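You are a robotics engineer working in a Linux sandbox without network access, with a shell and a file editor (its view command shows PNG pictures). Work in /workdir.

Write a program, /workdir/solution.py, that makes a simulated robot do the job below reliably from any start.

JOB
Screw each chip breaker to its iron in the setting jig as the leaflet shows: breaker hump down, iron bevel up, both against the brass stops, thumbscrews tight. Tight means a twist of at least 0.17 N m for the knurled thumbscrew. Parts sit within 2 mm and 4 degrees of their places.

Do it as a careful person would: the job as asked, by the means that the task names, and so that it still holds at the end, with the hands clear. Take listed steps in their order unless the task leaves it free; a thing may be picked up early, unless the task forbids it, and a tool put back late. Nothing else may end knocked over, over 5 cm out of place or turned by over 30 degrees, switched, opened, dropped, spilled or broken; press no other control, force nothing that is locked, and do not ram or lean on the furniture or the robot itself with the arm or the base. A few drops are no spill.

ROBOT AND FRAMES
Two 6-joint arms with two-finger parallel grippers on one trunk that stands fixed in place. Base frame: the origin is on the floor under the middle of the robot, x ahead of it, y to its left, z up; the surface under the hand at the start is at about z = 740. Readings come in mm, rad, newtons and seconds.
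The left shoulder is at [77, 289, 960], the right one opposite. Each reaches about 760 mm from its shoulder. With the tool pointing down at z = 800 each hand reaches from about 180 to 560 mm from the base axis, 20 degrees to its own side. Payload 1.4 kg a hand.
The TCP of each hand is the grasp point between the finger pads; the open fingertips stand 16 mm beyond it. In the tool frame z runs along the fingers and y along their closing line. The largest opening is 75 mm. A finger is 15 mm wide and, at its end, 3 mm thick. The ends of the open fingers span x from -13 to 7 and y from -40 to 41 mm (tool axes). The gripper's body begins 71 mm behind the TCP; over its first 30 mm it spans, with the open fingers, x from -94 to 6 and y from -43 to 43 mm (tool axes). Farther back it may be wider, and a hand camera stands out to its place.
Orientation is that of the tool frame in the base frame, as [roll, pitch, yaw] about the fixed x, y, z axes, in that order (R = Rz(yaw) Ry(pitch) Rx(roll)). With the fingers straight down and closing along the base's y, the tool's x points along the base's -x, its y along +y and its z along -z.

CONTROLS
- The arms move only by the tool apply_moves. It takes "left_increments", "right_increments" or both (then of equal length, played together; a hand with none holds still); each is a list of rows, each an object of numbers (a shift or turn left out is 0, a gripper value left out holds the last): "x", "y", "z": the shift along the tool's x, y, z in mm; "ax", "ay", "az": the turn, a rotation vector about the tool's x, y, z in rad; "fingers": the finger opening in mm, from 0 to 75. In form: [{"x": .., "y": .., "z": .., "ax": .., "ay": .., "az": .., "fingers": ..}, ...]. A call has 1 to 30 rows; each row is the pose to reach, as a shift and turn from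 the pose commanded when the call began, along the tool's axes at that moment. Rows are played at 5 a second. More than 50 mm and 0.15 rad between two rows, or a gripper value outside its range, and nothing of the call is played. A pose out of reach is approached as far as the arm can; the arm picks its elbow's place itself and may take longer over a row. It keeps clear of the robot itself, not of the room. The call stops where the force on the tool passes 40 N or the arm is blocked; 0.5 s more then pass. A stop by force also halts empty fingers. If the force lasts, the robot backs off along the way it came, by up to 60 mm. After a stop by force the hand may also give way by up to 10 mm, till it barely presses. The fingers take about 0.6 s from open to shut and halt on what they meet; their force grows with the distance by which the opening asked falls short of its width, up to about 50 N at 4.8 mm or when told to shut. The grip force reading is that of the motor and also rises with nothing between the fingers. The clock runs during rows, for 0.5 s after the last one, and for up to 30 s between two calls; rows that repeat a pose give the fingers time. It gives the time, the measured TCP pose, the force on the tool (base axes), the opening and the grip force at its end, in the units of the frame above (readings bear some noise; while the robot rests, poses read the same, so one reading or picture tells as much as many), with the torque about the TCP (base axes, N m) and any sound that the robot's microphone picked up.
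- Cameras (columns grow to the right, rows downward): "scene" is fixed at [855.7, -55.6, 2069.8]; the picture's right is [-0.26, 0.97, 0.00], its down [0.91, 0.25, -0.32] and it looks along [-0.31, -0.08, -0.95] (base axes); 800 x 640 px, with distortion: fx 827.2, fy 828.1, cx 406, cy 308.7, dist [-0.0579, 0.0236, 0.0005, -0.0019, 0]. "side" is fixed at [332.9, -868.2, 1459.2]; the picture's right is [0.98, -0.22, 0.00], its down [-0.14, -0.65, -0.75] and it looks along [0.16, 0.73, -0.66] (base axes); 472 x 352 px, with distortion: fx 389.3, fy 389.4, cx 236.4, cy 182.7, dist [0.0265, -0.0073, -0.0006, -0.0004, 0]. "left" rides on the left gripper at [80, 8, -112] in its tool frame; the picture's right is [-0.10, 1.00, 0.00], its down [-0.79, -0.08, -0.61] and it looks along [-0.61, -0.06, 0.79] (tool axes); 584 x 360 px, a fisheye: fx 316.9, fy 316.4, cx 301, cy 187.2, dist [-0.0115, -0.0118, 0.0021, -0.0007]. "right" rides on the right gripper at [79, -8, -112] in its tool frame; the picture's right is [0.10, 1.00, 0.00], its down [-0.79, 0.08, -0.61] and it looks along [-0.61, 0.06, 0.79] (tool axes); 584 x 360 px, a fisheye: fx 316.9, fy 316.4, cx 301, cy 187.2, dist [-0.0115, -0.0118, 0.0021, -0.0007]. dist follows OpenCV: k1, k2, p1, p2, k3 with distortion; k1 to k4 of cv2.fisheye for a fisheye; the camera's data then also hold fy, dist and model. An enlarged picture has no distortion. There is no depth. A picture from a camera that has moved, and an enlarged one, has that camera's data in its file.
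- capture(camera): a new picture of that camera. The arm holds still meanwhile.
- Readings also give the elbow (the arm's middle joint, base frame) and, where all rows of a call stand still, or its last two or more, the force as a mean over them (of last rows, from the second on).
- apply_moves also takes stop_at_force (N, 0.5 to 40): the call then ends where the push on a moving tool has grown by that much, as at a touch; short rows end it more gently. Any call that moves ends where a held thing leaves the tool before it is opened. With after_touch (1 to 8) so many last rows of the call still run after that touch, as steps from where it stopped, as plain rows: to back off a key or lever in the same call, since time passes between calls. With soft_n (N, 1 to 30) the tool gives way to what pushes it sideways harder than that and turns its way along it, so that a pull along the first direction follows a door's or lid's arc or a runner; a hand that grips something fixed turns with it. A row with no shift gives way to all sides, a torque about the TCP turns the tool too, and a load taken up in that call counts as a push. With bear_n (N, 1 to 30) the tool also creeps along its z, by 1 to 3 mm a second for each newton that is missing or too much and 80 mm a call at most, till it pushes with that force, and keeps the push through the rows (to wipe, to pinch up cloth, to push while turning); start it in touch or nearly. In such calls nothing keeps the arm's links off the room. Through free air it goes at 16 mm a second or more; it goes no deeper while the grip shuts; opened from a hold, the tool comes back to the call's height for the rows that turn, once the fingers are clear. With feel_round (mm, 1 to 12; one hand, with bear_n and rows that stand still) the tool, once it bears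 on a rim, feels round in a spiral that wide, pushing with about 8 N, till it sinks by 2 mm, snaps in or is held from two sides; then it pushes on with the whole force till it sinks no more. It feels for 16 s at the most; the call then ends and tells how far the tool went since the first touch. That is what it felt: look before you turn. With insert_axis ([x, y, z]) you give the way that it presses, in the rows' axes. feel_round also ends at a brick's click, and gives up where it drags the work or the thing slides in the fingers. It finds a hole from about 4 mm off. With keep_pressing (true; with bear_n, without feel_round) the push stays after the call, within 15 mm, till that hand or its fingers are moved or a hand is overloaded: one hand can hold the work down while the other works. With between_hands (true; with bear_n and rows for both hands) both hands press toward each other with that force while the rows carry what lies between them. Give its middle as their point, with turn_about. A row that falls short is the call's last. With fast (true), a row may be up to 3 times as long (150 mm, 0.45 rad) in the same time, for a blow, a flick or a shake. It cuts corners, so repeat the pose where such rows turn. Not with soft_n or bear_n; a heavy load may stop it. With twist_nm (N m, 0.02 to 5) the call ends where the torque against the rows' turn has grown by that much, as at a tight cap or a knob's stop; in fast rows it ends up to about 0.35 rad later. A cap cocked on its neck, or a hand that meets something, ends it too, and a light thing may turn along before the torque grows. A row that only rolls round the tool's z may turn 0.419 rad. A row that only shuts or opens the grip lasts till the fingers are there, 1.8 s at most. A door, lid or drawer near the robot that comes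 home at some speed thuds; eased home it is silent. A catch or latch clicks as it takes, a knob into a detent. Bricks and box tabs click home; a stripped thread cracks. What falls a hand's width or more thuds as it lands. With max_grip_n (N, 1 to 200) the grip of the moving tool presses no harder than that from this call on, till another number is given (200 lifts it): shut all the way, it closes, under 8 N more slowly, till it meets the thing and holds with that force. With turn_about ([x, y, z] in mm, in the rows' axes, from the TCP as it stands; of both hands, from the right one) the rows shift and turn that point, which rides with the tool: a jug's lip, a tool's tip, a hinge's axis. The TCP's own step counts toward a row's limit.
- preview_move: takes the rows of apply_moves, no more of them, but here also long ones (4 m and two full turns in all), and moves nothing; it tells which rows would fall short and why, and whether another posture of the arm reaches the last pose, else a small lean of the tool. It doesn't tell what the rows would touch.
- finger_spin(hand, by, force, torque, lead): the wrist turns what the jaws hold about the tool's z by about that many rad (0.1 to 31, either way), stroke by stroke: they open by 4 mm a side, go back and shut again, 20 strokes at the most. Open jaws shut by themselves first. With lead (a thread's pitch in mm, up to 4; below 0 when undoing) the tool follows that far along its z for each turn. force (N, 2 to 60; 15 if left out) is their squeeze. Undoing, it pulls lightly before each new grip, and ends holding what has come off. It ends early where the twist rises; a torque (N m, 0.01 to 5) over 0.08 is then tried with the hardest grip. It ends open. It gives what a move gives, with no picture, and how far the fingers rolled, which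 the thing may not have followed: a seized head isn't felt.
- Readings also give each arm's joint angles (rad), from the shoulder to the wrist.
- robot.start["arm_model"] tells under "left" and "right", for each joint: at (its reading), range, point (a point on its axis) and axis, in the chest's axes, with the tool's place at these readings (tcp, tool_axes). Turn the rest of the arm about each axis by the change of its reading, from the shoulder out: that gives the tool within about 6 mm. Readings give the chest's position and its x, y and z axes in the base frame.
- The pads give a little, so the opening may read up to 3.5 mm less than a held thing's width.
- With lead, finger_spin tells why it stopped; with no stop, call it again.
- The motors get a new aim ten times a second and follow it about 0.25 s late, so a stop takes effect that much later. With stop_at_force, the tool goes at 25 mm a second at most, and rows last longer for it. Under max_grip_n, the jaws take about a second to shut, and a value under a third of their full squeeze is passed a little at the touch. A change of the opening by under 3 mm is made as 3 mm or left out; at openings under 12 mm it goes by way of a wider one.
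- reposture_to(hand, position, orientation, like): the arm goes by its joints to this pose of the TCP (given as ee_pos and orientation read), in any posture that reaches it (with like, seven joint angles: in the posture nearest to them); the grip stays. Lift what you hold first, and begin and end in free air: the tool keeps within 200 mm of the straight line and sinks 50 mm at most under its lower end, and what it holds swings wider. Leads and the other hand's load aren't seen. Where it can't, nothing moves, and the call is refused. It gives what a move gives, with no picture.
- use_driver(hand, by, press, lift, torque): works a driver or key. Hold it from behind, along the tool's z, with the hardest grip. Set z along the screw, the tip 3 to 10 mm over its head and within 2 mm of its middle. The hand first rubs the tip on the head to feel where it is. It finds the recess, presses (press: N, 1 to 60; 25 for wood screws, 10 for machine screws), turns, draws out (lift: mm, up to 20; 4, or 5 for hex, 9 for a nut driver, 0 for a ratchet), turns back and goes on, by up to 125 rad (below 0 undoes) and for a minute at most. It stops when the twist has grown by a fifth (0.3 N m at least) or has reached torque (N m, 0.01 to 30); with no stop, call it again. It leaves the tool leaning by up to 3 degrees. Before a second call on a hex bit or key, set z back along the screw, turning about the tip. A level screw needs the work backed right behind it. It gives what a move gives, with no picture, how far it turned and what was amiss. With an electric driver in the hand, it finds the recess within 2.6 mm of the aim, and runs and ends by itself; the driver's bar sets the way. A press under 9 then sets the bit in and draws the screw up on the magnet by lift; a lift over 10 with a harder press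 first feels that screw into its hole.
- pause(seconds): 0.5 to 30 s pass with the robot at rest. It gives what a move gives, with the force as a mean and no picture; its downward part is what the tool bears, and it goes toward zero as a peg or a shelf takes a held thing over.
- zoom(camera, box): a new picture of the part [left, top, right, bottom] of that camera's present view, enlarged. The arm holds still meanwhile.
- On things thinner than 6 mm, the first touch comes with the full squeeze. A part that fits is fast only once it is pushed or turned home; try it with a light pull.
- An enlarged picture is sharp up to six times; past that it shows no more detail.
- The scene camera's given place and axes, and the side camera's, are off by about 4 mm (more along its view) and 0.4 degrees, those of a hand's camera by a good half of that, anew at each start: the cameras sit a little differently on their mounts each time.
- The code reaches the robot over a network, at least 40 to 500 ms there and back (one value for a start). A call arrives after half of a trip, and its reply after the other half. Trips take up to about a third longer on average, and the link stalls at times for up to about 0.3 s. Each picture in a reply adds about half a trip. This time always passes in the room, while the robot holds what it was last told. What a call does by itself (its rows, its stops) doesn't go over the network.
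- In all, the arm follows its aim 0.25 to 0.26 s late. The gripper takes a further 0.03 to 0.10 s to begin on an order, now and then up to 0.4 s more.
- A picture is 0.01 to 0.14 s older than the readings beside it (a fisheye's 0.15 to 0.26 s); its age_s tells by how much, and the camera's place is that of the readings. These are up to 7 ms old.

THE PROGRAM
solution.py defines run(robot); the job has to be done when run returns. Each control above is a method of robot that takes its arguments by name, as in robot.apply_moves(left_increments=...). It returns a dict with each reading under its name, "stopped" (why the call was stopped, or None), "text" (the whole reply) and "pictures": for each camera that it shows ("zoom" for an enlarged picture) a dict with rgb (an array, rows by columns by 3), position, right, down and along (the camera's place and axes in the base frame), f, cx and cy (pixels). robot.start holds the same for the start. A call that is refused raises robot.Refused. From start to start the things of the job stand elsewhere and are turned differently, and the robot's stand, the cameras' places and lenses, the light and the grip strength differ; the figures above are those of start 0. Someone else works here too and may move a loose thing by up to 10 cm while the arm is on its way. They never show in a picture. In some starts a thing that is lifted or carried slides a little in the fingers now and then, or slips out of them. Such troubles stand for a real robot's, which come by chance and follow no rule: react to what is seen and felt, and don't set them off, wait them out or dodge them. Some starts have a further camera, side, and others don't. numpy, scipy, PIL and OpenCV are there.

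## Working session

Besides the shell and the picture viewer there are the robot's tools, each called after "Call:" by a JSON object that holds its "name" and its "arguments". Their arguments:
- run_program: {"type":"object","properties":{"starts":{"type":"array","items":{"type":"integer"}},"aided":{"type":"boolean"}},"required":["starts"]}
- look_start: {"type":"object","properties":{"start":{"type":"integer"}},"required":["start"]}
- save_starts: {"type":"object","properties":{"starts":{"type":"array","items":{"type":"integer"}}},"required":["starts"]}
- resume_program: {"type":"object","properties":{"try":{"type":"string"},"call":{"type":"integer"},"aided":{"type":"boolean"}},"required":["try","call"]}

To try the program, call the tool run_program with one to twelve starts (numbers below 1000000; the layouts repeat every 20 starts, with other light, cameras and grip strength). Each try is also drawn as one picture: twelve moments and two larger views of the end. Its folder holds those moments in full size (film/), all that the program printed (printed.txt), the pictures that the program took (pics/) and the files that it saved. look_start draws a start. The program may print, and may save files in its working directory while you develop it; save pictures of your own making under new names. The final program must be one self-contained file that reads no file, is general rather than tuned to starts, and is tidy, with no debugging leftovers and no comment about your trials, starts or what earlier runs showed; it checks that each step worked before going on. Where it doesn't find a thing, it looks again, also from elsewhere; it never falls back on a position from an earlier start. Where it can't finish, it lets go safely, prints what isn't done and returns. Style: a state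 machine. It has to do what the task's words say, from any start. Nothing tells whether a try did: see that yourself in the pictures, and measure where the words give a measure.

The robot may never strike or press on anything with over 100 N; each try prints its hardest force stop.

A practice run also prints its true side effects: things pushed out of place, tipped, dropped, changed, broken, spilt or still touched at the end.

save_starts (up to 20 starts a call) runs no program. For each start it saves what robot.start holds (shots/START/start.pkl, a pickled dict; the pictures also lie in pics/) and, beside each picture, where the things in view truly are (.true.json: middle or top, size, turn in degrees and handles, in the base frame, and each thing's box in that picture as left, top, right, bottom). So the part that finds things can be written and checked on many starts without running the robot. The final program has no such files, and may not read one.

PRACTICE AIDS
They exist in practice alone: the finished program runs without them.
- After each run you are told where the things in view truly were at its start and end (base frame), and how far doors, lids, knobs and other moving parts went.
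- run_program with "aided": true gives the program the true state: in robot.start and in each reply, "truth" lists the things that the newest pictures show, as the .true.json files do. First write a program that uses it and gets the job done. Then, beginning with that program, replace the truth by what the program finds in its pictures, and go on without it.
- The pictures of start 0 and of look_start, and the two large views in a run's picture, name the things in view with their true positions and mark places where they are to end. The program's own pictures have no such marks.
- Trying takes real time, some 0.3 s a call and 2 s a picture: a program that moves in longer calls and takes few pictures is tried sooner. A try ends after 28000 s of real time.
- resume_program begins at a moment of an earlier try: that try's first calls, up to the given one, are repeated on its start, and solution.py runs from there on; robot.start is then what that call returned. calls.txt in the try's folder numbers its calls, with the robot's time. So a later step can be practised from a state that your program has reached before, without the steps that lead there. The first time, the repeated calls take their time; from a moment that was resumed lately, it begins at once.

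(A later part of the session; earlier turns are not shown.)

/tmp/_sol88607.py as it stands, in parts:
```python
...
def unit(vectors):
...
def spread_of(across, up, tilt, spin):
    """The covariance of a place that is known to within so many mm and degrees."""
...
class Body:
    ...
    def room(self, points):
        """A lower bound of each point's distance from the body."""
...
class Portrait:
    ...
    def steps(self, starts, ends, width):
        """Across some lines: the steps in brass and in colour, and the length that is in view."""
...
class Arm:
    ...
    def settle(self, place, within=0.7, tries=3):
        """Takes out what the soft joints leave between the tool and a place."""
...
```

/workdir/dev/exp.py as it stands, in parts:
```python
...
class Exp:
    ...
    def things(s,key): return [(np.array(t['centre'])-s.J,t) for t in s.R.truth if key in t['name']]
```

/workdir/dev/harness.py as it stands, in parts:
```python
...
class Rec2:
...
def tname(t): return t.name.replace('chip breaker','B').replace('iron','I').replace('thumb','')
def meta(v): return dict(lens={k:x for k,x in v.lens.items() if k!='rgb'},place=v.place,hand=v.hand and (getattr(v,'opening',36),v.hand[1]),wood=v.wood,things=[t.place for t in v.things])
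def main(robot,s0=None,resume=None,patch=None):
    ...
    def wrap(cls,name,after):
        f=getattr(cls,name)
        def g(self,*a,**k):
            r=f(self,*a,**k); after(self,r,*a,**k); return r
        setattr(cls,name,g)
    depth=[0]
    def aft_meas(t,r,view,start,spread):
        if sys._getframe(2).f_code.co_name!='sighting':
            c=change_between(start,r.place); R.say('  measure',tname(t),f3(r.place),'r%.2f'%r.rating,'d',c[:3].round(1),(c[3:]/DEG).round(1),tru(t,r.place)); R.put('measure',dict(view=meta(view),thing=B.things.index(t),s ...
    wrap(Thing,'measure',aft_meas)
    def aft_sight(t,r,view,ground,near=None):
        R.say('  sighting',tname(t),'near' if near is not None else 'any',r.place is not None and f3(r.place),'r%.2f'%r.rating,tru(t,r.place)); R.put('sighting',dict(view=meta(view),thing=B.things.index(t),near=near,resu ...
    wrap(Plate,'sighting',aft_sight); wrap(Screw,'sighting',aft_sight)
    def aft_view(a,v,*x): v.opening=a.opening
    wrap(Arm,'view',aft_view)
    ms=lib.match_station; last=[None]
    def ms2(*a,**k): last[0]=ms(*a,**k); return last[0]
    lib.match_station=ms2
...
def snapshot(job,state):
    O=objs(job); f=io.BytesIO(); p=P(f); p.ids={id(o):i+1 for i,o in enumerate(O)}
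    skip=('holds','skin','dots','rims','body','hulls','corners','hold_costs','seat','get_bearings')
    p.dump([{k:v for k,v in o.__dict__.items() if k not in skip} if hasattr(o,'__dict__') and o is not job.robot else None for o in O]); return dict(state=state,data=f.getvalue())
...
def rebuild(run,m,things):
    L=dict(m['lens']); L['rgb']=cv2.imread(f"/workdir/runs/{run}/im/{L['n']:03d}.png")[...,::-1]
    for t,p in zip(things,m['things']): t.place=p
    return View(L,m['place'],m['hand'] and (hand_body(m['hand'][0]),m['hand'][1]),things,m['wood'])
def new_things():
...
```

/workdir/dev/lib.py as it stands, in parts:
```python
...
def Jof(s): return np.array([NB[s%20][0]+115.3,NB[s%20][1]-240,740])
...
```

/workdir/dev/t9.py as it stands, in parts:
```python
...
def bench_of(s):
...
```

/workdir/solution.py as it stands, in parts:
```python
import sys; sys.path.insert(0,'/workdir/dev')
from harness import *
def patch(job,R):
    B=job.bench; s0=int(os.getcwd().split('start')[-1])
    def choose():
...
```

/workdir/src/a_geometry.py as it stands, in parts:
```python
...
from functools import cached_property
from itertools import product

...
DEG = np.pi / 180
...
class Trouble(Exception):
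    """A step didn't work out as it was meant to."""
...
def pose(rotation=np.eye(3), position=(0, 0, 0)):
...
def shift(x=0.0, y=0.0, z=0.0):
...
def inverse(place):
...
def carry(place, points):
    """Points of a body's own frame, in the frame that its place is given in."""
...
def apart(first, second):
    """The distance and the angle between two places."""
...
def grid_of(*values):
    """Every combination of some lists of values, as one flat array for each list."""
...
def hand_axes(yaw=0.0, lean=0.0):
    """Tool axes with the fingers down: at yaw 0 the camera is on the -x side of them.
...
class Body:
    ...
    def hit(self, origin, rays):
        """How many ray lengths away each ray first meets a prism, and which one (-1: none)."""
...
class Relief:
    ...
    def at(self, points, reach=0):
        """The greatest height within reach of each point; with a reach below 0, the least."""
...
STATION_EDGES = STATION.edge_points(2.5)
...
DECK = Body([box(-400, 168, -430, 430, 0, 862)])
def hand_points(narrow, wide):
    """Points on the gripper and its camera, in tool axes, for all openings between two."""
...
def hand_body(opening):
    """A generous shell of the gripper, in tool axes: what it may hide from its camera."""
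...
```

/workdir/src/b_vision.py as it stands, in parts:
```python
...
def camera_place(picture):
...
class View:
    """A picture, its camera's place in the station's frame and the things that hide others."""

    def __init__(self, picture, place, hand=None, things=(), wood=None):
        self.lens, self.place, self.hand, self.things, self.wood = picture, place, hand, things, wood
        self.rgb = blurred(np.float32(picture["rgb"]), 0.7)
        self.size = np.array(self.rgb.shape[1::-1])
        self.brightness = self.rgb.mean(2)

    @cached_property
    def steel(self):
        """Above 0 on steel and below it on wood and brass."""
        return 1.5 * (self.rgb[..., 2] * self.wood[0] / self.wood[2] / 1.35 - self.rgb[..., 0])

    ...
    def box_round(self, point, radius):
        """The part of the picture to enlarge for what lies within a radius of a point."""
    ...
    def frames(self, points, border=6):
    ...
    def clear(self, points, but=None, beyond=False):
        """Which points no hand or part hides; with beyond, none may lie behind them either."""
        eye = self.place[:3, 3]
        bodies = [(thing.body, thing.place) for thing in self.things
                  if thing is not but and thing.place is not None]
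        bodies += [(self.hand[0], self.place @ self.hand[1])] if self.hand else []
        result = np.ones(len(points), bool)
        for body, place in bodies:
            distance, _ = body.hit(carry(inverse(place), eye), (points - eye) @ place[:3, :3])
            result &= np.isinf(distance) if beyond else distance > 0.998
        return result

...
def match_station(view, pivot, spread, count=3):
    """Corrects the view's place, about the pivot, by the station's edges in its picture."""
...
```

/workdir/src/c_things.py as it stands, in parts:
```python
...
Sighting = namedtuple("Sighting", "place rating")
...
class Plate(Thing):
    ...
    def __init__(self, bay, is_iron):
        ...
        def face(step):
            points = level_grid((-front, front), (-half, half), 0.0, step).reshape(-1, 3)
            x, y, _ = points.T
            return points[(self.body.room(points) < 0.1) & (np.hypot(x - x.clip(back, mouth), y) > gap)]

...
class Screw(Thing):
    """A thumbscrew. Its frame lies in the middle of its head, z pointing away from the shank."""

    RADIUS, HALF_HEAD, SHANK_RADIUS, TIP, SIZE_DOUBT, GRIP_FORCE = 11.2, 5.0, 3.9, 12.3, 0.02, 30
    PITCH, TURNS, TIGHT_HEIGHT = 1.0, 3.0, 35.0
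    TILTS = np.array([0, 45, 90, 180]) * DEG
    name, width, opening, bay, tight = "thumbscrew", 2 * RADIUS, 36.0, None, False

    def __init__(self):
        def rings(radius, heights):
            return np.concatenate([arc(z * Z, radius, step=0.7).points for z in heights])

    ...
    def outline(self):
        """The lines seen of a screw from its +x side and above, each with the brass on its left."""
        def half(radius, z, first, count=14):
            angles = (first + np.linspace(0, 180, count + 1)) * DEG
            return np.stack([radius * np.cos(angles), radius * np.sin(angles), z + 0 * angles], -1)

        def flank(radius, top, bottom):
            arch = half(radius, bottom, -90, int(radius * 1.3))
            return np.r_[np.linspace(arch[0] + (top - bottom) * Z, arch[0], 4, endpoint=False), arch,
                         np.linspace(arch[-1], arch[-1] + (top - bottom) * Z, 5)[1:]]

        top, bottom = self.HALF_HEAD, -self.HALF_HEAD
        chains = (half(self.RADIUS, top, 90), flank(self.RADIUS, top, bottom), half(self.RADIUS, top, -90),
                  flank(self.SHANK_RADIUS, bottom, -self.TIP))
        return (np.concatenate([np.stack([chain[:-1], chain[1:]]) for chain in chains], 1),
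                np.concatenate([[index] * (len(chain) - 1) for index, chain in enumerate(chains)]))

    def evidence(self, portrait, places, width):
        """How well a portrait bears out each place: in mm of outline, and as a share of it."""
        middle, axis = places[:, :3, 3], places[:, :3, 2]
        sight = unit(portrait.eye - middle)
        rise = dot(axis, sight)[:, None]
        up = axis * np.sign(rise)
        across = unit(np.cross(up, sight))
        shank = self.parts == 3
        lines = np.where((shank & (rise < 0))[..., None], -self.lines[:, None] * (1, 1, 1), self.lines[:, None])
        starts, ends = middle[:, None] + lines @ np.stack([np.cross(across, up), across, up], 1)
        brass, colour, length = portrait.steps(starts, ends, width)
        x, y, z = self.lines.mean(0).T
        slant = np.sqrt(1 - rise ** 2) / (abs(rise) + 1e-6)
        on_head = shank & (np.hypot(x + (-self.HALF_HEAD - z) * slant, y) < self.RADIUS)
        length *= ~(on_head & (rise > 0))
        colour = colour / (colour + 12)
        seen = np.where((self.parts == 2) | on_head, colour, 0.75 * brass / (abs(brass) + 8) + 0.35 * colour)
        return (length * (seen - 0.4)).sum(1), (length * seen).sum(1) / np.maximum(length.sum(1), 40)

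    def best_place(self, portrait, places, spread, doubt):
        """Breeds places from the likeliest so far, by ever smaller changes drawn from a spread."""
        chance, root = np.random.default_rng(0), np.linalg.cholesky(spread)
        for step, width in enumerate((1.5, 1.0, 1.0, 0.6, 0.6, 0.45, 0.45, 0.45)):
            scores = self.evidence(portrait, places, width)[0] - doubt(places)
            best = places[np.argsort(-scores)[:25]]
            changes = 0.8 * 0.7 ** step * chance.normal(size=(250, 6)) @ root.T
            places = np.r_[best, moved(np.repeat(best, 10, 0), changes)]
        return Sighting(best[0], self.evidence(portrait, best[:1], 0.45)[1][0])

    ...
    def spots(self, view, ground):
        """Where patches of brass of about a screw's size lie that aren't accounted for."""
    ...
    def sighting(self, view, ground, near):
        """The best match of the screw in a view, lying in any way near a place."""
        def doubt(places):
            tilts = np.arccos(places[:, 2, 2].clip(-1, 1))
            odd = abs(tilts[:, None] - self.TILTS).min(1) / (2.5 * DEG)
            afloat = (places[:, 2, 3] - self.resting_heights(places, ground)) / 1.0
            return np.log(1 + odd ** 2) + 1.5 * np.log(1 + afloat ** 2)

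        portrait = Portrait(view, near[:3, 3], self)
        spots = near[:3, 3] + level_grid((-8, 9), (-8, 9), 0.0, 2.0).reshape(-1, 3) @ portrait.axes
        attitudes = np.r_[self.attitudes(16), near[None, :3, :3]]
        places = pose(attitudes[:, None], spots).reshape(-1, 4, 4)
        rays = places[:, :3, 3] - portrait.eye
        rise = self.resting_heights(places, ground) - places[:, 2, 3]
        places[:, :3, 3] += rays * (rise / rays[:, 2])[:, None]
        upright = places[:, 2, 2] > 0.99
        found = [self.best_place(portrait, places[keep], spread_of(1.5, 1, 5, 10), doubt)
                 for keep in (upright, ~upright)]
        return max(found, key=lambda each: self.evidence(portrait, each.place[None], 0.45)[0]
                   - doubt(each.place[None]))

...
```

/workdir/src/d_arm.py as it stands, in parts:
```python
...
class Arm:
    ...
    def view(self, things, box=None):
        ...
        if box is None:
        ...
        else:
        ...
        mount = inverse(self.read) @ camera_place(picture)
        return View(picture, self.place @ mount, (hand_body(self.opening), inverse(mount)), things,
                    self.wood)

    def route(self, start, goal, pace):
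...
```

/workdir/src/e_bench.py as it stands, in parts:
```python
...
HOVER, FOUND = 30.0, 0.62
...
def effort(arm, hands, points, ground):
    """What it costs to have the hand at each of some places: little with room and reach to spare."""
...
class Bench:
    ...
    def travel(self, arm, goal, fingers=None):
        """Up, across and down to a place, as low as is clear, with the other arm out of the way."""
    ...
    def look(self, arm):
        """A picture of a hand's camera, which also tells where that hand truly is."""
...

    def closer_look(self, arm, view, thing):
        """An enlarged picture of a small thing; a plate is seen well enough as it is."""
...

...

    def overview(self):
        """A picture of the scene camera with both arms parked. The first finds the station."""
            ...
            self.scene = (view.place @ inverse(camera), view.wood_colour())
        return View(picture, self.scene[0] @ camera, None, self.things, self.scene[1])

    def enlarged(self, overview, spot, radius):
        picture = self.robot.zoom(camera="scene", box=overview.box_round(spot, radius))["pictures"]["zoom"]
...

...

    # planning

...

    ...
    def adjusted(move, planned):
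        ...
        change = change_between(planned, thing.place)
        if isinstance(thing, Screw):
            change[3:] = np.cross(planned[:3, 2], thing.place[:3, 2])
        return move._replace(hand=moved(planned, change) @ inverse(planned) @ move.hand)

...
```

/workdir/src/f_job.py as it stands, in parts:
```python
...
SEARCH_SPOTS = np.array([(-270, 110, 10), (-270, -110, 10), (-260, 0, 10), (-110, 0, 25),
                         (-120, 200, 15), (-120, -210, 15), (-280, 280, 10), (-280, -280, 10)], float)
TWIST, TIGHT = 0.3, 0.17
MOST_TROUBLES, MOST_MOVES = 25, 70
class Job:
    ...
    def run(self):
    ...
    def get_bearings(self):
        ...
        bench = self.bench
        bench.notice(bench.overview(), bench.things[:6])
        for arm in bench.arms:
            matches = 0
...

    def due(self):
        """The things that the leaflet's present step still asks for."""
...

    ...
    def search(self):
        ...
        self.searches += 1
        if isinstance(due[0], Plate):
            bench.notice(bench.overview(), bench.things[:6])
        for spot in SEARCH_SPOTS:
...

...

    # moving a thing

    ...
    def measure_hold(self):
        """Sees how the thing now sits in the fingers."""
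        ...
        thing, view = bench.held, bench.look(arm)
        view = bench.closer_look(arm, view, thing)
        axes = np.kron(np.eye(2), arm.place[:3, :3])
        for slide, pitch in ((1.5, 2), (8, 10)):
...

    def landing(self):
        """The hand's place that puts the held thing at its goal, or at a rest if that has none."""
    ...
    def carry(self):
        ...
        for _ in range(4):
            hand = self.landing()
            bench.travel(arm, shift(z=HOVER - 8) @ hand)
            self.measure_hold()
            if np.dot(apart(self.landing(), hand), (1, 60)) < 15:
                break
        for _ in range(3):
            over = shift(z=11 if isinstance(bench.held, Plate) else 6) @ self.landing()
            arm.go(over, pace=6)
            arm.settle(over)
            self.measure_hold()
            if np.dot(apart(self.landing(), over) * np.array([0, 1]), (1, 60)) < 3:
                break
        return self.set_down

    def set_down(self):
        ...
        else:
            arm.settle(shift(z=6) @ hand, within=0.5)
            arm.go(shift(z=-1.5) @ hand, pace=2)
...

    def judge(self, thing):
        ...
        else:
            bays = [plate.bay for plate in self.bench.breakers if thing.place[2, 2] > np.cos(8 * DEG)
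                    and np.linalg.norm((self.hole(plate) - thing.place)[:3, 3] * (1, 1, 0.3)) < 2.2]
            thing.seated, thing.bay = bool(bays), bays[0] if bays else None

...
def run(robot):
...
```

View /workdir/v/s.png

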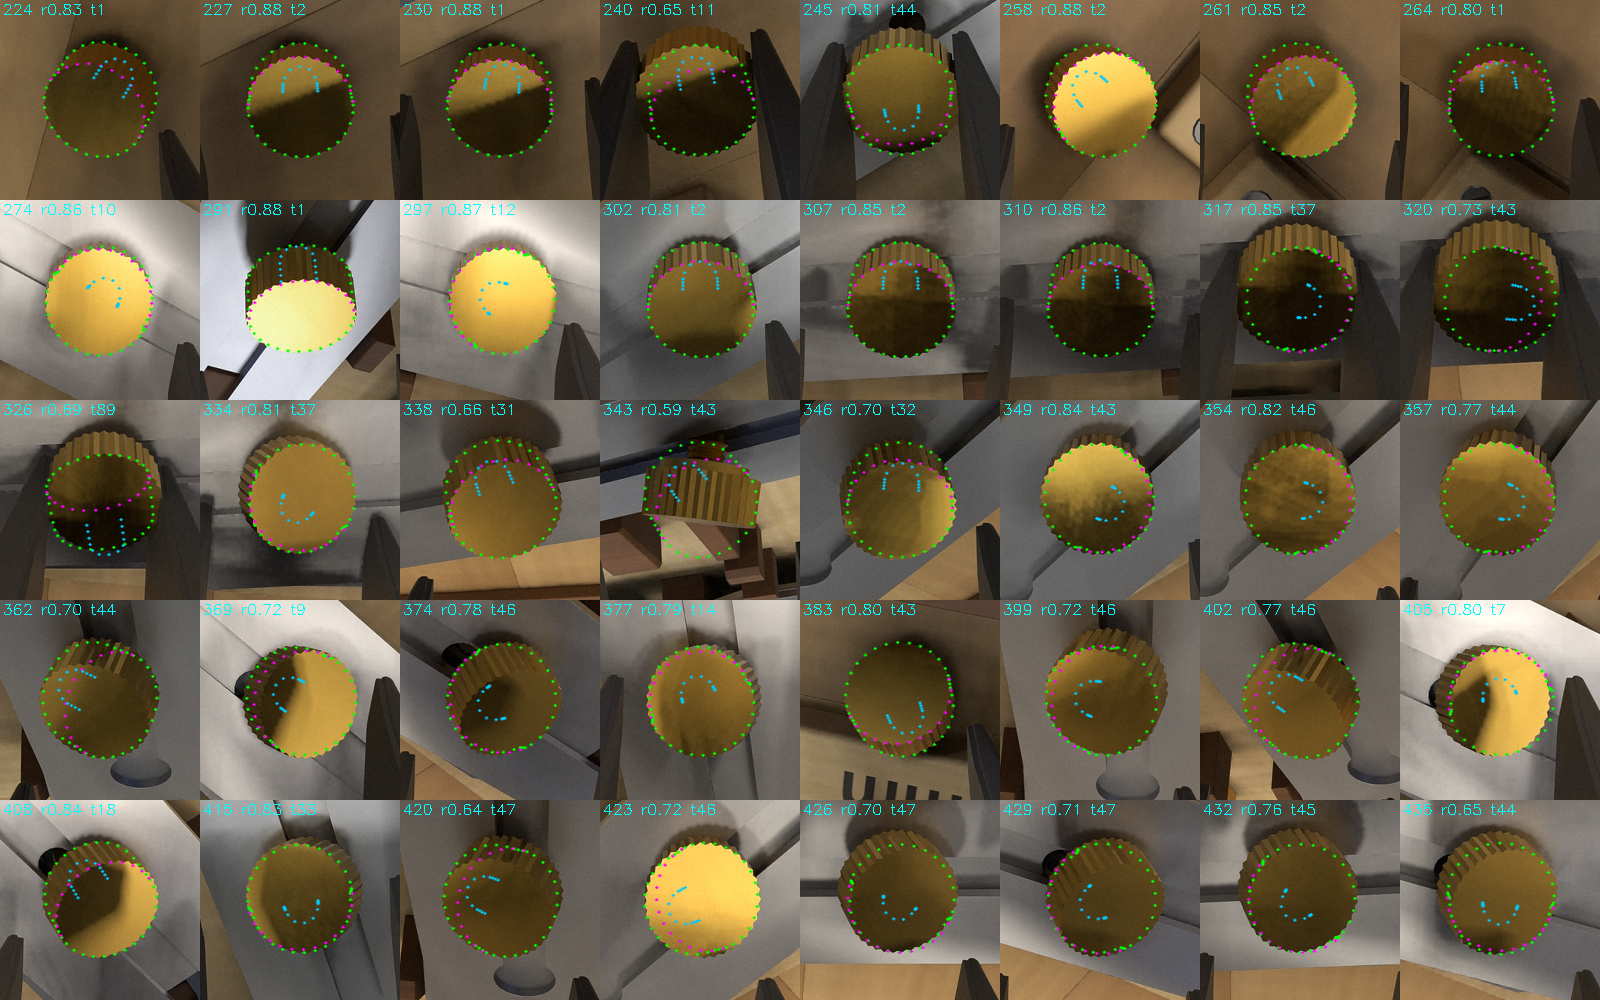

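```bash
cd /workdir; python3 - <<'E'
s=open('src/c_things.py').read()
a=s.index('    def evidence('); b=s.index('    def best_place(')
s=s[:a]+'''    def evidence(self, portrait, places, width):
        """How well a portrait bears out each place: in mm of outline, and as a share of it."""
        middle, axis = places[:, :3, 3], places[:, :3, 2]
        sight = unit(portrait.eye - middle)
        rise = dot(axis, sight)[:, None]
        up, slant = axis * np.sign(rise), np.sqrt(np.maximum(1 - rise ** 2, 0))
        across = unit(np.cross(up, sight))
        crease, shank = self.parts == 2, self.parts == 3
        lines = self.lines[:, None] * np.where(shank, np.sign(rise), 1)[..., None]
        starts, ends = middle[:, None] + lines @ np.stack([np.cross(across, up), across, up], 1)
        brass, colour, length = portrait.steps(starts, ends, width)
        x, y, z = self.lines.mean(0).T
        on_head = shank & (np.hypot(x - (self.HALF_HEAD + z) * slant / (abs(rise) + 1e-6), y) < self.RADIUS)
        length *= ~(on_head & (rise > 0)) * np.where(crease, np.minimum(x * slant / 3, 1), 1)
        colour = colour / (colour + 12)
        seen = np.where(crease | on_head, colour, 0.75 * brass / (abs(brass) + 8) + 0.35 * colour)
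        return (length * (seen - 0.4)).sum(1), (length * seen).sum(1) / np.maximum(length.sum(1), 35)

'''+s[b:]
s=s.replace("top, bottom = self.HALF_HEAD, -self.HALF_HEAD\n        chains","top, bottom = self.HALF_HEAD, 0.6 - self.HALF_HEAD\n        chains")
s=s.replace('''        found = [self.best_place(portrait, places[keep], spread_of(1.5, 1, 5, 10), doubt)
                 for keep in (upright, ~upright)]''','''        along = np.r_[3 * portrait.axes[2], 0, 0, 0]
        spread = spread_of(1.2, 1.0, 5, 10) + np.outer(along, along)
        found = [self.best_place(portrait, places[keep], spread, doubt) for keep in (upright, ~upright)]''')
s=s.replace("RADIUS, HALF_HEAD, SHANK_RADIUS, TIP, SIZE_DOUBT, GRIP_FORCE = 11.2, 5.0, 3.9, 12.3, 0.02, 30","RADIUS, HALF_HEAD, SHANK_RADIUS, TIP, GRIP_FORCE = 11.25, 5.0, 3.8, 12.3, 30")
open('src/c_things.py','w').write(s)
E
cd dev; python3 t13.py 0 46 | awk '{printf "%s | ", $0} NR%3==0{print ""}'
```

```text
20 (-227.8 140.1 11.5 y131.2 t44.2@133) 0.83 | 23 (-228.2 139.8 11.6 y136.1 t44.0@132) 0.82 | 26 (-229.1 139.8 11.5 y122.6 t44.7@131) 0.84 | 
29 (-228.1 139.8 11.4 y126.1 t43.5@132) 0.76 | 32 (-228.7 139.5 11.7 y130.1 t44.3@130) 0.75 | 35 (-296.7 68.1 11.4 y178.2 t44.6@-178) 0.91 | 
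38 (-288.8 73.1 13.3 y-175.1 t44.0@-175) 0.04 | 41 (-297.1 68.6 11.5 y176.4 t45.4@179) 0.85 | 44 (-297.1 68.4 11.8 y-157.6 t45.4@-178) 0.83 | 
47 (-296.9 68.3 11.3 y-178.0 t44.2@-174) 0.55 | 50 (-270.0 -55.5 19.9 y9.6 t1.0@-147) 0.89 | 53 (-270.3 -57.4 19.9 y5.9 t0.7@146) 0.90 | 
56 (-269.3 -56.1 23.9 y1.2 t47.4@-1) 0.56 | 59 (-265.5 -64.9 24.9 y158.1 t46.0@165) 0.14 | 62 (-270.0 -57.3 19.8 y-5.8 t1.7@158) 0.84 | 
20 (-273.1 163.8 11.6 y173.0 t43.9@170) 0.12 | 23 (-281.0 171.6 12.4 y-0.8 t0.8@-84) 0.84 | 26 (-280.3 171.7 12.5 y11.4 t0.6@142) 0.83 | 
29 (-279.1 171.5 12.4 y-6.3 t1.2@78) 0.81 | 32 (-280.9 171.4 12.5 y-6.6 t0.4@-123) 0.81 | 35 (-229.4 4.3 11.5 y-171.9 t93.1@3) 0.82 | 
38 (-229.8 4.0 11.2 y-51.4 t87.6@4) 0.81 | 41 (-231.3 4.1 11.5 y-85.2 t90.0@6) 0.83 | 44 (-231.7 2.7 11.6 y116.9 t92.5@6) 0.79 | 
47 (-230.5 4.3 11.3 y-84.5 t90.0@5) 0.81 | 50 (-250.5 -146.8 12.2 y-21.2 t1.1@-108) 0.87 | 53 (-250.4 -146.1 12.5 y0.1 t1.6@82) 0.85 | 
56 (-251.5 -147.6 12.5 y9.9 t0.9@-51) 0.87 | 59 (-251.1 -147.1 12.4 y7.9 t0.2@121) 0.89 | 62 (-250.9 -146.1 12.6 y2.1 t0.8@148) 0.82 | 
224 (-262.9 150.4 12.2 y3.0 t0.7@6) 0.83 | 227 (-263.0 150.4 12.4 y-4.7 t1.1@71) 0.88 | 230 (-262.6 149.7 12.0 y0.4 t0.4@-137) 0.88 | 
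240 (-247.5 142.8 12.8 y-2.4 t10.3@26) 0.64 | 245 (-67.6 10.0 40.5 y-114.9 t44.8@-123) 0.82 | 258 (-234.5 -143.4 12.4 y-0.5 t1.0@-76) 0.88 | 
261 (-235.5 -142.9 12.5 y-4.1 t0.5@-66) 0.86 | 264 (-236.1 -145.7 11.2 y-4.7 t0.1@120) 0.81 | 274 (-73.4 -1.5 34.8 y-3.9 t2.3@131) 0.82 | 
291 (-77.0 -0.3 36.5 y-12.9 t1.0@-21) 0.89 | 297 (-73.6 -1.4 37.8 y-1.9 t8.7@151) 0.85 | 302 (-74.4 2.0 34.9 y0.4 t1.6@-75) 0.81 | 
307 (-76.0 0.8 35.1 y2.4 t1.1@-118) 0.85 | 310 (-75.8 0.9 35.3 y-0.7 t1.1@-127) 0.86 | 317 (-73.8 16.4 40.7 y-46.9 t42.2@-51) 0.74 | 
320 (-77.8 98.3 41.2 y-73.3 t43.5@-59) 0.72 | 5.813501358032227 | 
```

```bash
cd /workdir; python3 - <<'E'
s=open('src/b_vision.py').read()
s=s.replace('''    """A picture, its camera's place in the station's frame and the things that hide others."""

    def __init__(self, picture, place, hand=None, things=(), wood=None):
        self.lens, self.place, self.hand, self.things, self.wood = picture, place, hand, things, wood
''','''    """A picture, with its camera's place in the station's frame.

    Things may hide each other in it, and so may the robot's own bodies, given in the camera's frame.
    """

    arm = None

    def __init__(self, picture, place, own=(), things=(), wood=None):
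        self.lens, self.place, self.own, self.things, self.wood = picture, place, own, things, wood
''')
s=s.replace('''        bodies += [(self.hand[0], self.place @ self.hand[1])] if self.hand else []
''','''        bodies += [(body, self.place @ place) for body, place in self.own]
''')
open('src/b_vision.py','w').write(s)

s=open('src/d_arm.py').read()
s=s.replace('''        return View(picture, self.place @ mount, (hand_body(self.opening), inverse(mount)), things,
                    self.wood)
''','''        own = [(hand_body(self.opening), inverse(mount)), (DECK, inverse(self.read @ mount))]
        view = View(picture, self.place @ mount, own, things, self.wood)
        view.arm = self
        return view
''')
open('src/d_arm.py','w').write(s)

s=open('src/e_bench.py').read()
a=s.index('    def closer_look('); b=s.index('    def overview(')
s=s[:a]+'''    def viewpoint(self, arm, spot, gap):
        """A place of the hand from which its camera sees a spot and the jig, a new one each time."""
        yaw, lean, gaps = grid_of(np.arange(-180, 180, 15) * DEG, np.array([-10, 5, 20, 32, 42]) * DEG,
                                  (gap, gap - 30, gap + 40))
        hands, points = pose(hand_axes(yaw, lean), spot) @ shift(z=-gaps), hand_points(60, 60)
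        marks = carry(inverse(hands @ arm.mount), STATION_EDGES[0][::25])
        share = (abs(marks[..., :2]) < marks[..., 2:] * (1.1, 0.55)).all(-1).mean(1)
        target, ground, lowest = carry(self.station, spot - 30 * X), self.ground(), carry(hands, points)
        blocked = DECK.hit(target, (self.station @ hands @ arm.mount)[:, :3, 3] - target)[0] < 1
        blocked |= (lowest[..., 2] - ground.at(lowest, 10)).min(1) < 25
        cost = (effort(arm, hands, points, ground) - 2 * np.sqrt(share) + abs(gaps - gap) / 60
                + 1.2 * self.chance.random(len(hands)) + np.where(blocked, np.inf, 0))
        return cost.min() + (apart(arm.read, arm.parking)[0] < 40), arm, hands[cost.argmin()]

    def tour(self, spots, arms=None, gap=110.0):
        """Views of the hands' cameras at those of some spots that one can be pointed at."""
        for spot in spots:
            cost, arm, hand = min((self.viewpoint(arm, spot, gap) for arm in arms or self.arms),
                                  key=lambda option: option[0])
            if np.isfinite(cost):
                self.travel(arm, hand)
                yield self.look(arm)

'''+s[b:]
a=s.index('    def enlarged('); b=s.index('    # planning')
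s=s[:a]+'''    def enlarged(self, view, spot, radius):
        """A closer look at a part of a view that is still the camera's present one."""
        box = view.box_round(spot, radius)
        if view.arm:
            return view.arm.view(self.things, box)
        picture = self.robot.zoom(camera="scene", box=box)["pictures"]["zoom"]
        view = View(picture, self.scene[0] @ camera_place(picture), (), self.things, self.scene[1])
        if radius > 100:
            match_station(view, pose(position=spot), spread_of(1, 1, 0.05, 0.2), 0)
        return view

    def sighting(self, thing, view, near=None):
        """The best match of a lying thing in a view: near a place, or else anywhere."""
        ground, best = self.ground(but=thing), Sighting(None, 0.0)
        if isinstance(thing, Plate):
            return thing.sighting(view, ground, near)
        for place in [pose(position=spot) for spot in thing.spots(view, ground)] if near is None else [near]:
            if best.rating < FOUND and view.frames(place[:3, 3]):
                best = thing.sighting(self.enlarged(view, place[:3, 3], 30), ground, place)
        return best

    def notice(self, view, things):
        """Looks in a view for those of some things whose place isn't known."""
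        for thing in things:
            if thing.place is None and view.wood is not None:
                sighting = self.sighting(thing, view)
                if sighting.rating > FOUND:
                    thing.place = sighting.place

'''+s[b:]
s=s.replace("return View(picture, self.scene[0] @ camera, None, self.things, self.scene[1])","return View(picture, self.scene[0] @ camera, (), self.things, self.scene[1])")
open('src/e_bench.py','w').write(s)

s=open('src/f_job.py').read()
a=s.index('        bench.notice(bench.overview(), bench.things[:6])\n        for arm'); b=s.index('    def due(')
s=s[:a]+'''        bench.notice(bench.overview(), bench.things)
        for arm in bench.arms:
            views = bench.tour(BEARING_SPOTS * (1, arm.side, 1), [arm], 130)
            if len(list(islice((view for view in views if view.matched), 3))) < 2:
                raise Trouble(f"the {arm.name} hand's camera doesn't make out the jig")
        return self.choose

'''+s[b:]
s=s.replace("TWIST, TIGHT =","BEARING_SPOTS = np.array([(-140, 40, 20), (-130, 150, 15), (-90, 0, 20), (-180, 0, 15), (-130, 80, 15)])\nTWIST, TIGHT =")
a=s.index('        if isinstance(due[0], Plate):\n            bench.notice('); b=s.index('    # moving a thing')
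s=s[:a]+'''        for view in chain([bench.overview()], bench.tour(SEARCH_SPOTS)):
            bench.notice(view, due)
            if all(thing.place is not None for thing in due):
                self.searches = 0
                break
        return self.choose

    def sight(self, arm, thing):
        """Measures a lying thing anew from where the hand is; tells whether it was seen."""
        bench = self.bench
        view = bench.look(arm)
        sighting = bench.sighting(thing, view, thing.place)
        if sighting.rating < FOUND:
            sighting = bench.sighting(thing, view)
        thing.place = sighting.place if sighting.rating > FOUND else None
        return thing.place is not None

'''+s[b:]
s=s.replace('''        view = bench.closer_look(arm, view, thing)
''','''        if isinstance(thing, Screw):
            view = bench.enlarged(view, thing.place[:3, 3], 30)
''')
open('src/f_job.py','w').write(s)
s=open('src/a_geometry.py').read()
s=s.replace("from itertools import product","from itertools import chain, islice, product")
open('src/a_geometry.py','w').write(s)
s=open('src/c_things.py').read()
s=s.replace("for chain in chains","for line in lines").replace("np.stack([chain[:-1], chain[1:]])","np.stack([line[:-1], line[1:]])").replace("(len(chain) - 1) for index, chain in enumerate(chains)","(len(line) - 1) for index, line in enumerate(lines)").replace("        chains = (half","        lines = (half")
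open('src/c_things.py','w').write(s)

s=open('dev/harness.py').read()
s=s.replace("hand=v.hand and (getattr(v,'opening',36),v.hand[1])","hand=(getattr(v,'opening',36),v.own[0][1],v.own[1][1]) if v.own else None")
s=s.replace("m['hand'] and (hand_body(m['hand'][0]),m['hand'][1]),things","[(hand_body(m['hand'][0]),m['hand'][1])]+[(DECK,x) for x in m['hand'][2:]] if m['hand'] else (),things")
s=s.replace("    wrap(Thing,'measure',aft_meas)","    wrap(Thing,'measure',aft_meas); wrap(Screw,'measure',aft_meas)")
s=s.replace("skip=('holds',","skip=('lines','parts','holds',")
open('dev/harness.py','w').write(s)
open('solution.py','w').write("import sys; sys.path.insert(0,'/workdir/dev')\nfrom harness import main\ndef run(robot): main(robot)\n")
E
cat > dev/t15.py <<'E'
from t9 import *
for s in map(int,sys.argv[1:]):
    B=bench_of(s); o=[]; t=time.time()
    for P in B.things[:6]: P.place=P.seat
    for arm in B.arms: o.append(' '.join('%.1f'%B.viewpoint(arm,sp*(1,arm.side,1),130)[0] for sp in BEARING_SPOTS))
    o.append(' '.join('%.1f'%min(B.viewpoint(arm,sp,110)[0] for arm in B.arms) for sp in SEARCH_SPOTS))
    print(s,Jof(s)[:2].round(),' | '.join(o),'%.1fs'%(time.time()-t))
E
cd dev; python3 t15.py 0 3 4 7 10 17
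```

```text
0 [ 625. -130.] -1.0 -1.8 -0.8 -1.3 -1.5 | -1.6 -1.8 -1.3 -1.6 -1.6 | -1.9 -1.8 -1.9 -1.5 -1.7 -1.7 -1.9 -1.8 1.0s
3 [475. -80.] -1.6 -1.8 -1.4 -1.7 -1.6 | -1.6 -1.8 -1.5 -1.6 -1.6 | -1.7 -1.3 -1.6 -1.5 -1.9 -1.7 inf inf 1.1s
4 [ 675. -180.] -0.4 -1.5 0.0 -0.6 -1.5 | -1.6 -1.6 -1.4 -1.6 -1.5 | -1.9 -1.8 -1.9 -1.5 -1.3 -1.3 -1.9 -1.8 1.0s
7 [625.  20.] -1.6 -1.8 -1.1 -1.6 -1.6 | -1.6 -1.6 -1.2 -1.6 -1.5 | -1.9 -1.9 -1.9 -1.4 -1.9 -1.7 -1.9 -1.8 1.1s
10 [ 625. -180.] -1.0 -1.8 -0.6 -1.1 -1.5 | -1.6 -1.8 -1.3 -1.6 -1.6 | -1.9 -1.8 -1.9 -1.4 -1.7 -1.7 -1.9 -1.8 1.0s
17 [675. -30.] -1.3 -1.8 -0.8 -1.5 -1.6 | -1.6 -1.6 -1.2 -1.6 -1.5 | -1.9 -1.8 -1.9 -1.3 -1.7 -1.6 -1.9 -1.8 1.0s
```

```bash
cd /workdir; python3 - <<'E'
s=open('src/c_things.py').read()
s=s.replace('''            return points[(self.body.room(points) < 0.1) & (np.hypot(x - x.clip(back, mouth), y) > gap)]''','''            slot = is_iron & (np.hypot(x - x.clip(back, mouth), y) < gap)
            return points[(self.body.room(points) < 0.1) & ~slot]''')
open('src/c_things.py','w').write(s)
s=open('src/f_job.py').read()
s=s.replace('''            over = shift(z=11 if isinstance(bench.held, Plate) else 6) @ self.landing()
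            arm.go(over, pace=6)
            arm.settle(over)
            self.measure_hold()
            if np.dot(apart(self.landing(), over) * np.array([0, 1]), (1, 60)) < 3:
                break
''','''            hand = self.landing()
            over = shift(z=11 if isinstance(bench.held, Plate) else 7) @ hand
            arm.go(over, pace=6)
            arm.settle(over)
            self.measure_hold()
            if np.dot(apart(self.landing(), hand), (1, 60)) < 5:
                break
''')
s=s.replace("arm.settle(shift(z=6) @ hand, within=0.5)","arm.settle(shift(z=7) @ hand, within=0.5)")
s=s.replace("* (1, 1, 0.3)) < 2.2]","* (1, 1, 0.5)) < 3.5]").replace("np.cos(8 * DEG)","np.cos(12 * DEG)")
open('src/f_job.py','w').write(s)
E
cat > dev/sm <<'E'
#!/usr/bin/env python3
import sys,glob,re
for pre in sys.argv[1:]:
  for d in sorted(glob.glob('/workdir/runs/'+pre+'*')):
    try: L=open(d+'/log.txt').read().split('\n')
    except Exception: print(d,'no log'); continue
    o=[]; fails=0; k=0
    for l in L:
        m=re.match(r'\[(\d+) (\d+)\] (.*)',l)
        if not m: continue
        n,t,x=m.groups(); w=x.split()
        if w[0] in('GRASP','DRAG'):
            nm=w[1][0]+w[2] if w[1]!='screw' else 'S'; o.append(f"{n}:{'D' if w[0]=='DRAG' else ''}{nm}{w[3 if nm!='S' else 2]}")
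        elif w[0]=='TIGHTEN': o.append(f'{n}:T')
        elif w[0]=='SEARCH': o.append(f'{n}:search')
        elif w[0]=='TROUBLE':
            k+=1
            if k<7: o.append(f"[{n} {' '.join(w[1:])[:75]}]")
        elif w[0]=='STOPPED' and 'torque' not in x: o.append(f'<{n} {x[8:40]}>')
        elif w[0] in('END','CRASH'): o.append(f'{x} t={t}')
        elif 'FAIL' in x: fails+=1
    print(d.split('/')[-1],' '.join(o if len(o)<45 else o[:40]+['...']+o[-2:]),'learnfail',fails)
E
chmod +x dev/sm
```

```text
(no output)
```

Call:
{"name": "run_program", "arguments": {"starts": [3,0], "aided": true}}

```text
start 3: the program ran to its end; ended at 1450 s after 713 calls; force stops 0; side effects: none; picture: runs/021_start3/film.png
truly, at the start (base frame, mm): narrow chip breaker middle [360.0, 160.0, 756.0], turned -90.0 degrees; narrow plane iron middle [450.0, -350.0, 757.0], turned -90.0 degrees; medium chip breaker middle [450.0, 160.0, 756.0], turned -90.0 degrees; medium plane iron middle [270.0, -350.0, 757.0], turned -90.0 degrees; wide chip breaker middle [270.0, 160.0, 756.0], turned -90.0 degrees; wide plane iron middle [359.0, -349.0, 757.0], turned -91.0 degrees; knurled thumbscrew middle [212.0, 70.0, 749.0], turned 26.0 degrees; knurled thumbscrew middle [246.0, -97.0, 748.0], turned -14.0 degrees; knurled thumbscrew middle [240.0, -223.0, 749.0], turned 4.0 degrees; knurled handle bolt middle [460.0, 365.0, 812.0], turned -90.0 degrees; plane knob middle [360.0, 370.0, 774.0], turned -90.0 degrees; plane handle middle [360.0, 456.0, 805.0], turned -90.0 degrees; plane frog middle [245.0, 432.0, 752.0], turned -90.0 degrees; chip breaker leaflet middle [654.0, -131.0, 873.0], turned -107.0 degrees
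truly, at the end (base frame, mm): narrow chip breaker middle [416.0, 0.0, 764.0], turned -179.0 degrees; narrow plane iron middle [396.0, 0.0, 768.0], turned -179.0 degrees; medium chip breaker middle [415.0, -80.0, 764.0], turned 180.0 degrees; medium plane iron middle [390.0, -80.0, 768.0], turned 180.0 degrees; wide chip breaker middle [416.0, -168.0, 764.0], turned 180.0 degrees; wide plane iron middle [386.0, -168.0, 768.0], turned -180.0 degrees; knurled thumbscrew middle [289.0, 88.0, 752.0], turned 103.0 degrees; knurled thumbscrew middle [399.0, -80.0, 773.0], turned -100.0 degrees; knurled thumbscrew middle [400.0, 0.0, 771.0], turned -76.0 degrees; plane handle middle [360.0, 456.0, 805.0], turned -90.0 degrees; plane frog middle [245.0, 432.0, 752.0], turned -90.0 degrees; plane knob middle [360.0, 370.0, 774.0], turned -90.0 degrees; steel knob ring middle [235.0, 560.0, 744.0], turned -90.0 degrees; knurled handle bolt middle [460.0, 365.0, 812.0], turned -90.0 degrees; grey plane body middle [360.0, 690.0, 776.0], turned -90.0 degrees; end rail middle [430.0, -695.0, 749.0], turned 1.0 degrees
troubles 25 moves 13 seated 6 tight 0 t 1449

start 0: the program ran to its end; ended at 1468 s after 723 calls; force stops 0; side effects: none; picture: runs/021_start0/film.png
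truly, at the start (base frame, mm): narrow chip breaker middle [510.0, 110.0, 756.0], turned -90.0 degrees; narrow plane iron middle [600.0, -400.0, 757.0], turned -90.0 degrees; medium chip breaker middle [600.0, 110.0, 756.0], turned -90.0 degrees; medium plane iron middle [423.0, -404.0, 757.0], turned -93.0 degrees; wide chip breaker middle [420.0, 110.0, 756.0], turned -90.0 degrees; wide plane iron middle [510.0, -400.0, 757.0], turned -90.0 degrees; knurled thumbscrew middle [319.0, -194.0, 749.0], turned 173.0 degrees; knurled thumbscrew middle [384.0, -123.0, 749.0], turned -34.0 degrees; knurled thumbscrew middle [399.0, -283.0, 749.0], turned -156.0 degrees; plane knob middle [510.0, 320.0, 774.0], turned -90.0 degrees; plane frog middle [395.0, 382.0, 752.0], turned -90.0 degrees; knurled handle bolt middle [610.0, 315.0, 812.0], turned -90.0 degrees; plane handle middle [510.0, 406.0, 805.0], turned -90.0 degrees
truly, at the end (base frame, mm): narrow chip breaker middle [566.0, -50.0, 764.0], turned 180.0 degrees; narrow plane iron middle [546.0, -50.0, 768.0], turned 180.0 degrees; medium chip breaker middle [566.0, -130.0, 764.0], turned -179.0 degrees; medium plane iron middle [540.0, -130.0, 768.0], turned -179.0 degrees; wide chip breaker middle [565.0, -218.0, 764.0], turned 180.0 degrees; wide plane iron middle [536.0, -218.0, 768.0], turned -180.0 degrees; knurled thumbscrew middle [550.0, -130.0, 771.0], turned 60.0 degrees; knurled thumbscrew middle [549.0, -216.0, 775.0], turned -33.0 degrees; knurled thumbscrew middle [550.0, -50.0, 772.0], turned -11.0 degrees; plane frog middle [395.0, 382.0, 752.0], turned -90.0 degrees; steel knob ring middle [385.0, 510.0, 744.0], turned -90.0 degrees; plane handle middle [510.0, 406.0, 805.0], turned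 -90.0 degrees; plane knob middle [510.0, 320.0, 774.0], turned -90.0 degrees; grey plane body middle [510.0, 640.0, 776.0], turned -90.0 degrees; knurled handle bolt middle [610.0, 315.0, 812.0], turned -90.0 degrees
troubles 25 moves 18 seated 6 tight 1 t 1468
```

```bash
cd /workdir; dev/sm 021; dev/lg 021_start3 205 330 | grep -v 'learn . ok' | head -70
```

```text
021_start0 23:wBr 56:nBr 84:DmBl 99:mBr 132:mIr 161:wIr 188:DnIr 199:nIr [205 grasp the narrow iron isn't in the fingers: they are 0.0 mm apart] 207:search 212:nIr <222 stopped in row 4 (right hand): t> [222 grasp the right arm didn't get there: stopped in row 4 (right hand): the he] 224:search [229 approach the narrow iron is no longer where it was] 231:search 240:nIr [249 grasp the narrow iron isn't in the fingers: they are 0.0 mm apart] 251:search [252 search the right arm didn't get there: out of reach] 252:search [253 search the right arm didn't get there: out of reach] 253:search 258:nIr 286:nIr 319:Sr 349:T 368:T 379:T 416:T 433:T 479:Sr 513:Sr 545:T 556:T 567:T 577:T 588:T 597:T 607:T ... 693:T END troubles 25 moves 18 tight 1 real 998 cpu 98 t=1468 learnfail 11
021_start3 38:wBr 70:nBr 101:mBl 136:mIr 166:wIr 193:nIr [229 approach the thumbscrew is no longer where it was] 231:search 238:Sr 268:T [278 tighten row 1 steps farther than a row can; nothing moved] 280:T [289 tighten row 1 steps farther than a row can; nothing moved] 291:T [300 tighten row 1 steps farther than a row can; nothing moved] 302:T [310 tighten row 1 steps farther than a row can; nothing moved] 312:T [320 tighten row 1 steps farther than a row can; nothing moved] 322:T 333:T 345:T 359:T 384:T 399:T 413:T 424:T 438:T 459:T 470:T 485:T 519:Sr 560:Sl 589:T 604:T 615:T 629:T 645:T 657:T 673:T END troubles 25 moves 13 tight 0 real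 975 cpu 76 t=1449 learnfail 4
[207 398]   measure narrow I (-79.8 80.0 52.3 y-0.4 t0.5@157) r0.88 d [ 0.2 -0.1  0.1] [-0.  -0.5 -0.1] true(-80 80 51 y360 t0 top53)
[212 405]   measure narrow I (-79.0 79.4 39.7 y0.3 t0.1@4) r0.92 d [0. 0. 0.] [0.1 0.1 0. ] true(-79 80 39 y0 t1 top41)
[212 405] SET_DOWN
[221 421]   sighting narrow I near (-79.5 80.0 29.4 y0.0 t0.0@10) r0.89 true(-79 80 28 y0 t0 top29)
[221 421] CHECK_JIG
[225 430]   measure narrow I (-79.2 79.8 29.5 y0.1 t0.0@69) r0.89 d [ 0.2 -0.2 -0. ] [-0.   0.   0.1] true(-79 80 28 y0 t0 top29)
[225 430]   measure medium I (-84.8 -0.1 29.5 y0.0 t0.0@-154) r0.84 d [ 0.1 -0.1  0. ] [ 0. -0.  0.] true(-85 0 28 y0 t0 top29)
[225 430]   measure wide I (-89.0 -87.8 29.5 y0.1 t0.0@165) r0.81 d [0.4 0.2 0. ] [-0.  -0.   0.1] true(-89 -88 28 y0 t0 top29)
[225 430] APPROACH screw l c0.0 (-260 149 23 yaw-14 lean-7 cant-1) -> (-75.4 0.0 38.0 y0.0 t0.0@0) 
[229 438]   sighting screw near (-272.9 144.9 12.3 y0.0 t0.0@0) r0.00 true(-186 168 12 y283 t90 top26)
[229 438] TROUBLE approach the thumbscrew is no longer where it was
[229 438] PRINT approach: the thumbscrew is no longer where it was
[229 438] RECOVER
[231 444] SEARCH
[235 451]   sighting screw near (-181.6 167.5 11.0 y104.6 t90.1@13) r0.83 true(-186 168 12 y283 t90 top26)
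[235 451] APPROACH screw r c0.0 (-233 -142 24 yaw38 lean-6 cant-1) -> (-75.4 80.0 38.0 y0.0 t0.0@0) 
[238 457]   sighting screw near (-235.4 -143.1 12.5 y-7.0 t1.2@-158) r0.82 true(-235 -143 9 y184 t0 top17)
[238 457] GRASP screw r c0.0 (-233 -142 23 yaw23 lean-6 cant-0) -> (-75.4 80.0 38.0 y0.0 t0.0@0) 
[241 461]   sighting screw near (-235.9 -143.2 12.3 y-3.7 t0.4@178) r0.84 true(-235 -143 9 y184 t0 top17)
[246 471]   grip 21.5
[249 473]   measure screw (-232.3 -146.1 31.0 y-3.1 t3.5@-99) r0.87 d [ 1.3 -0.9 -0.5] [1.8 0.1 0.3] true(-233 -144 33 y185 t2 top42)
[249 473] CARRY
[254 482]   measure screw (-73.8 78.3 59.5 y-59.8 t0.5@165) r0.79 d [ 0.2 -0.6  0.4] [ 0.4 -0.3  0.2] true(-74 79 56 y129 t1 top65)
[260 489]   measure screw (-75.5 79.7 43.8 y-60.3 t0.7@-141) r0.82 d [ 0.5  0.2 -0.4] [ 0.3 -0.3 -0.3] true(-76 80 41 y128 t1 top49)
[260 489] SET_DOWN
[268 501]   sighting screw near (-74.9 80.3 38.9 y-12.2 t0.6@-139) r0.84 true(-75 80 34 y129 t0 top43)
[268 501] TIGHTEN
[276 520]   grip 20.9
[277 524]   stroke (-79 78 50 yaw55 lean20 cant0) T [-0.13  0.17  0.05] F [2. 1. 1.] true(-75 80 34 y70 t1 top43)
[278 526] TROUBLE tighten row 1 steps farther than a row can; nothing moved
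[278 526] PRINT tighten: row 1 steps farther than a row can; nothing moved
[278 526] RECOVER
[280 530] TIGHTEN
[287 542]   grip 21.2
[288 546]   stroke (-79 77 49 yaw52 lean27 cant0) T [0.04 0.06 0.03] F [1. 0. 0.] true(-75 80 34 y11 t0 top43)
[289 548] TROUBLE tighten row 1 steps farther than a row can; nothing moved
[289 548] PRINT tighten: row 1 steps farther than a row can; nothing moved
[289 548] RECOVER
[291 552] TIGHTEN
[298 564]   grip 20.9
[299 568]   stroke (-77 78 49 yaw55 lean20 cant1) T [0.03 0.06 0.05] F [ 2.  2. -2.] true(-75 80 35 y312 t1 top43)
[300 570] TROUBLE tighten row 1 steps farther than a row can; nothing moved
[300 570] PRINT tighten: row 1 steps farther than a row can; nothing moved
[300 570] RECOVER
[302 574] TIGHTEN
[308 585]   grip 21.2
[309 588]   stroke (-78 78 49 yaw52 lean27 cant1) T [-0.03  0.11  0.04] F [2. 1. 0.] true(-75 80 34 y253 t0 top43)
[310 591] TROUBLE tighten row 1 steps farther than a row can; nothing moved
[310 591] PRINT tighten: row 1 steps farther than a row can; nothing moved
[310 591] RECOVER
[312 595] TIGHTEN
[318 606]   grip 21.2
[319 609]   stroke (-76 79 49 yaw54 lean20 cant0) T [0.07 0.06 0.08] F [-1. -0. -1.] true(-75 79 34 y193 t0 top42)
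[320 611] TROUBLE tighten row 1 steps farther than a row can; nothing moved
[320 611] PRINT tighten: row 1 steps farther than a row can; nothing moved
[320 611] RECOVER
[322 615] TIGHTEN
[329 628]   grip 21.2
[330 631]   stroke (-77 78 49 yaw55 lean21 cant0) T [0.   0.04 0.04] F [ 3.  1. -3.] true(-75 79 34 y134 t1 top43)
```

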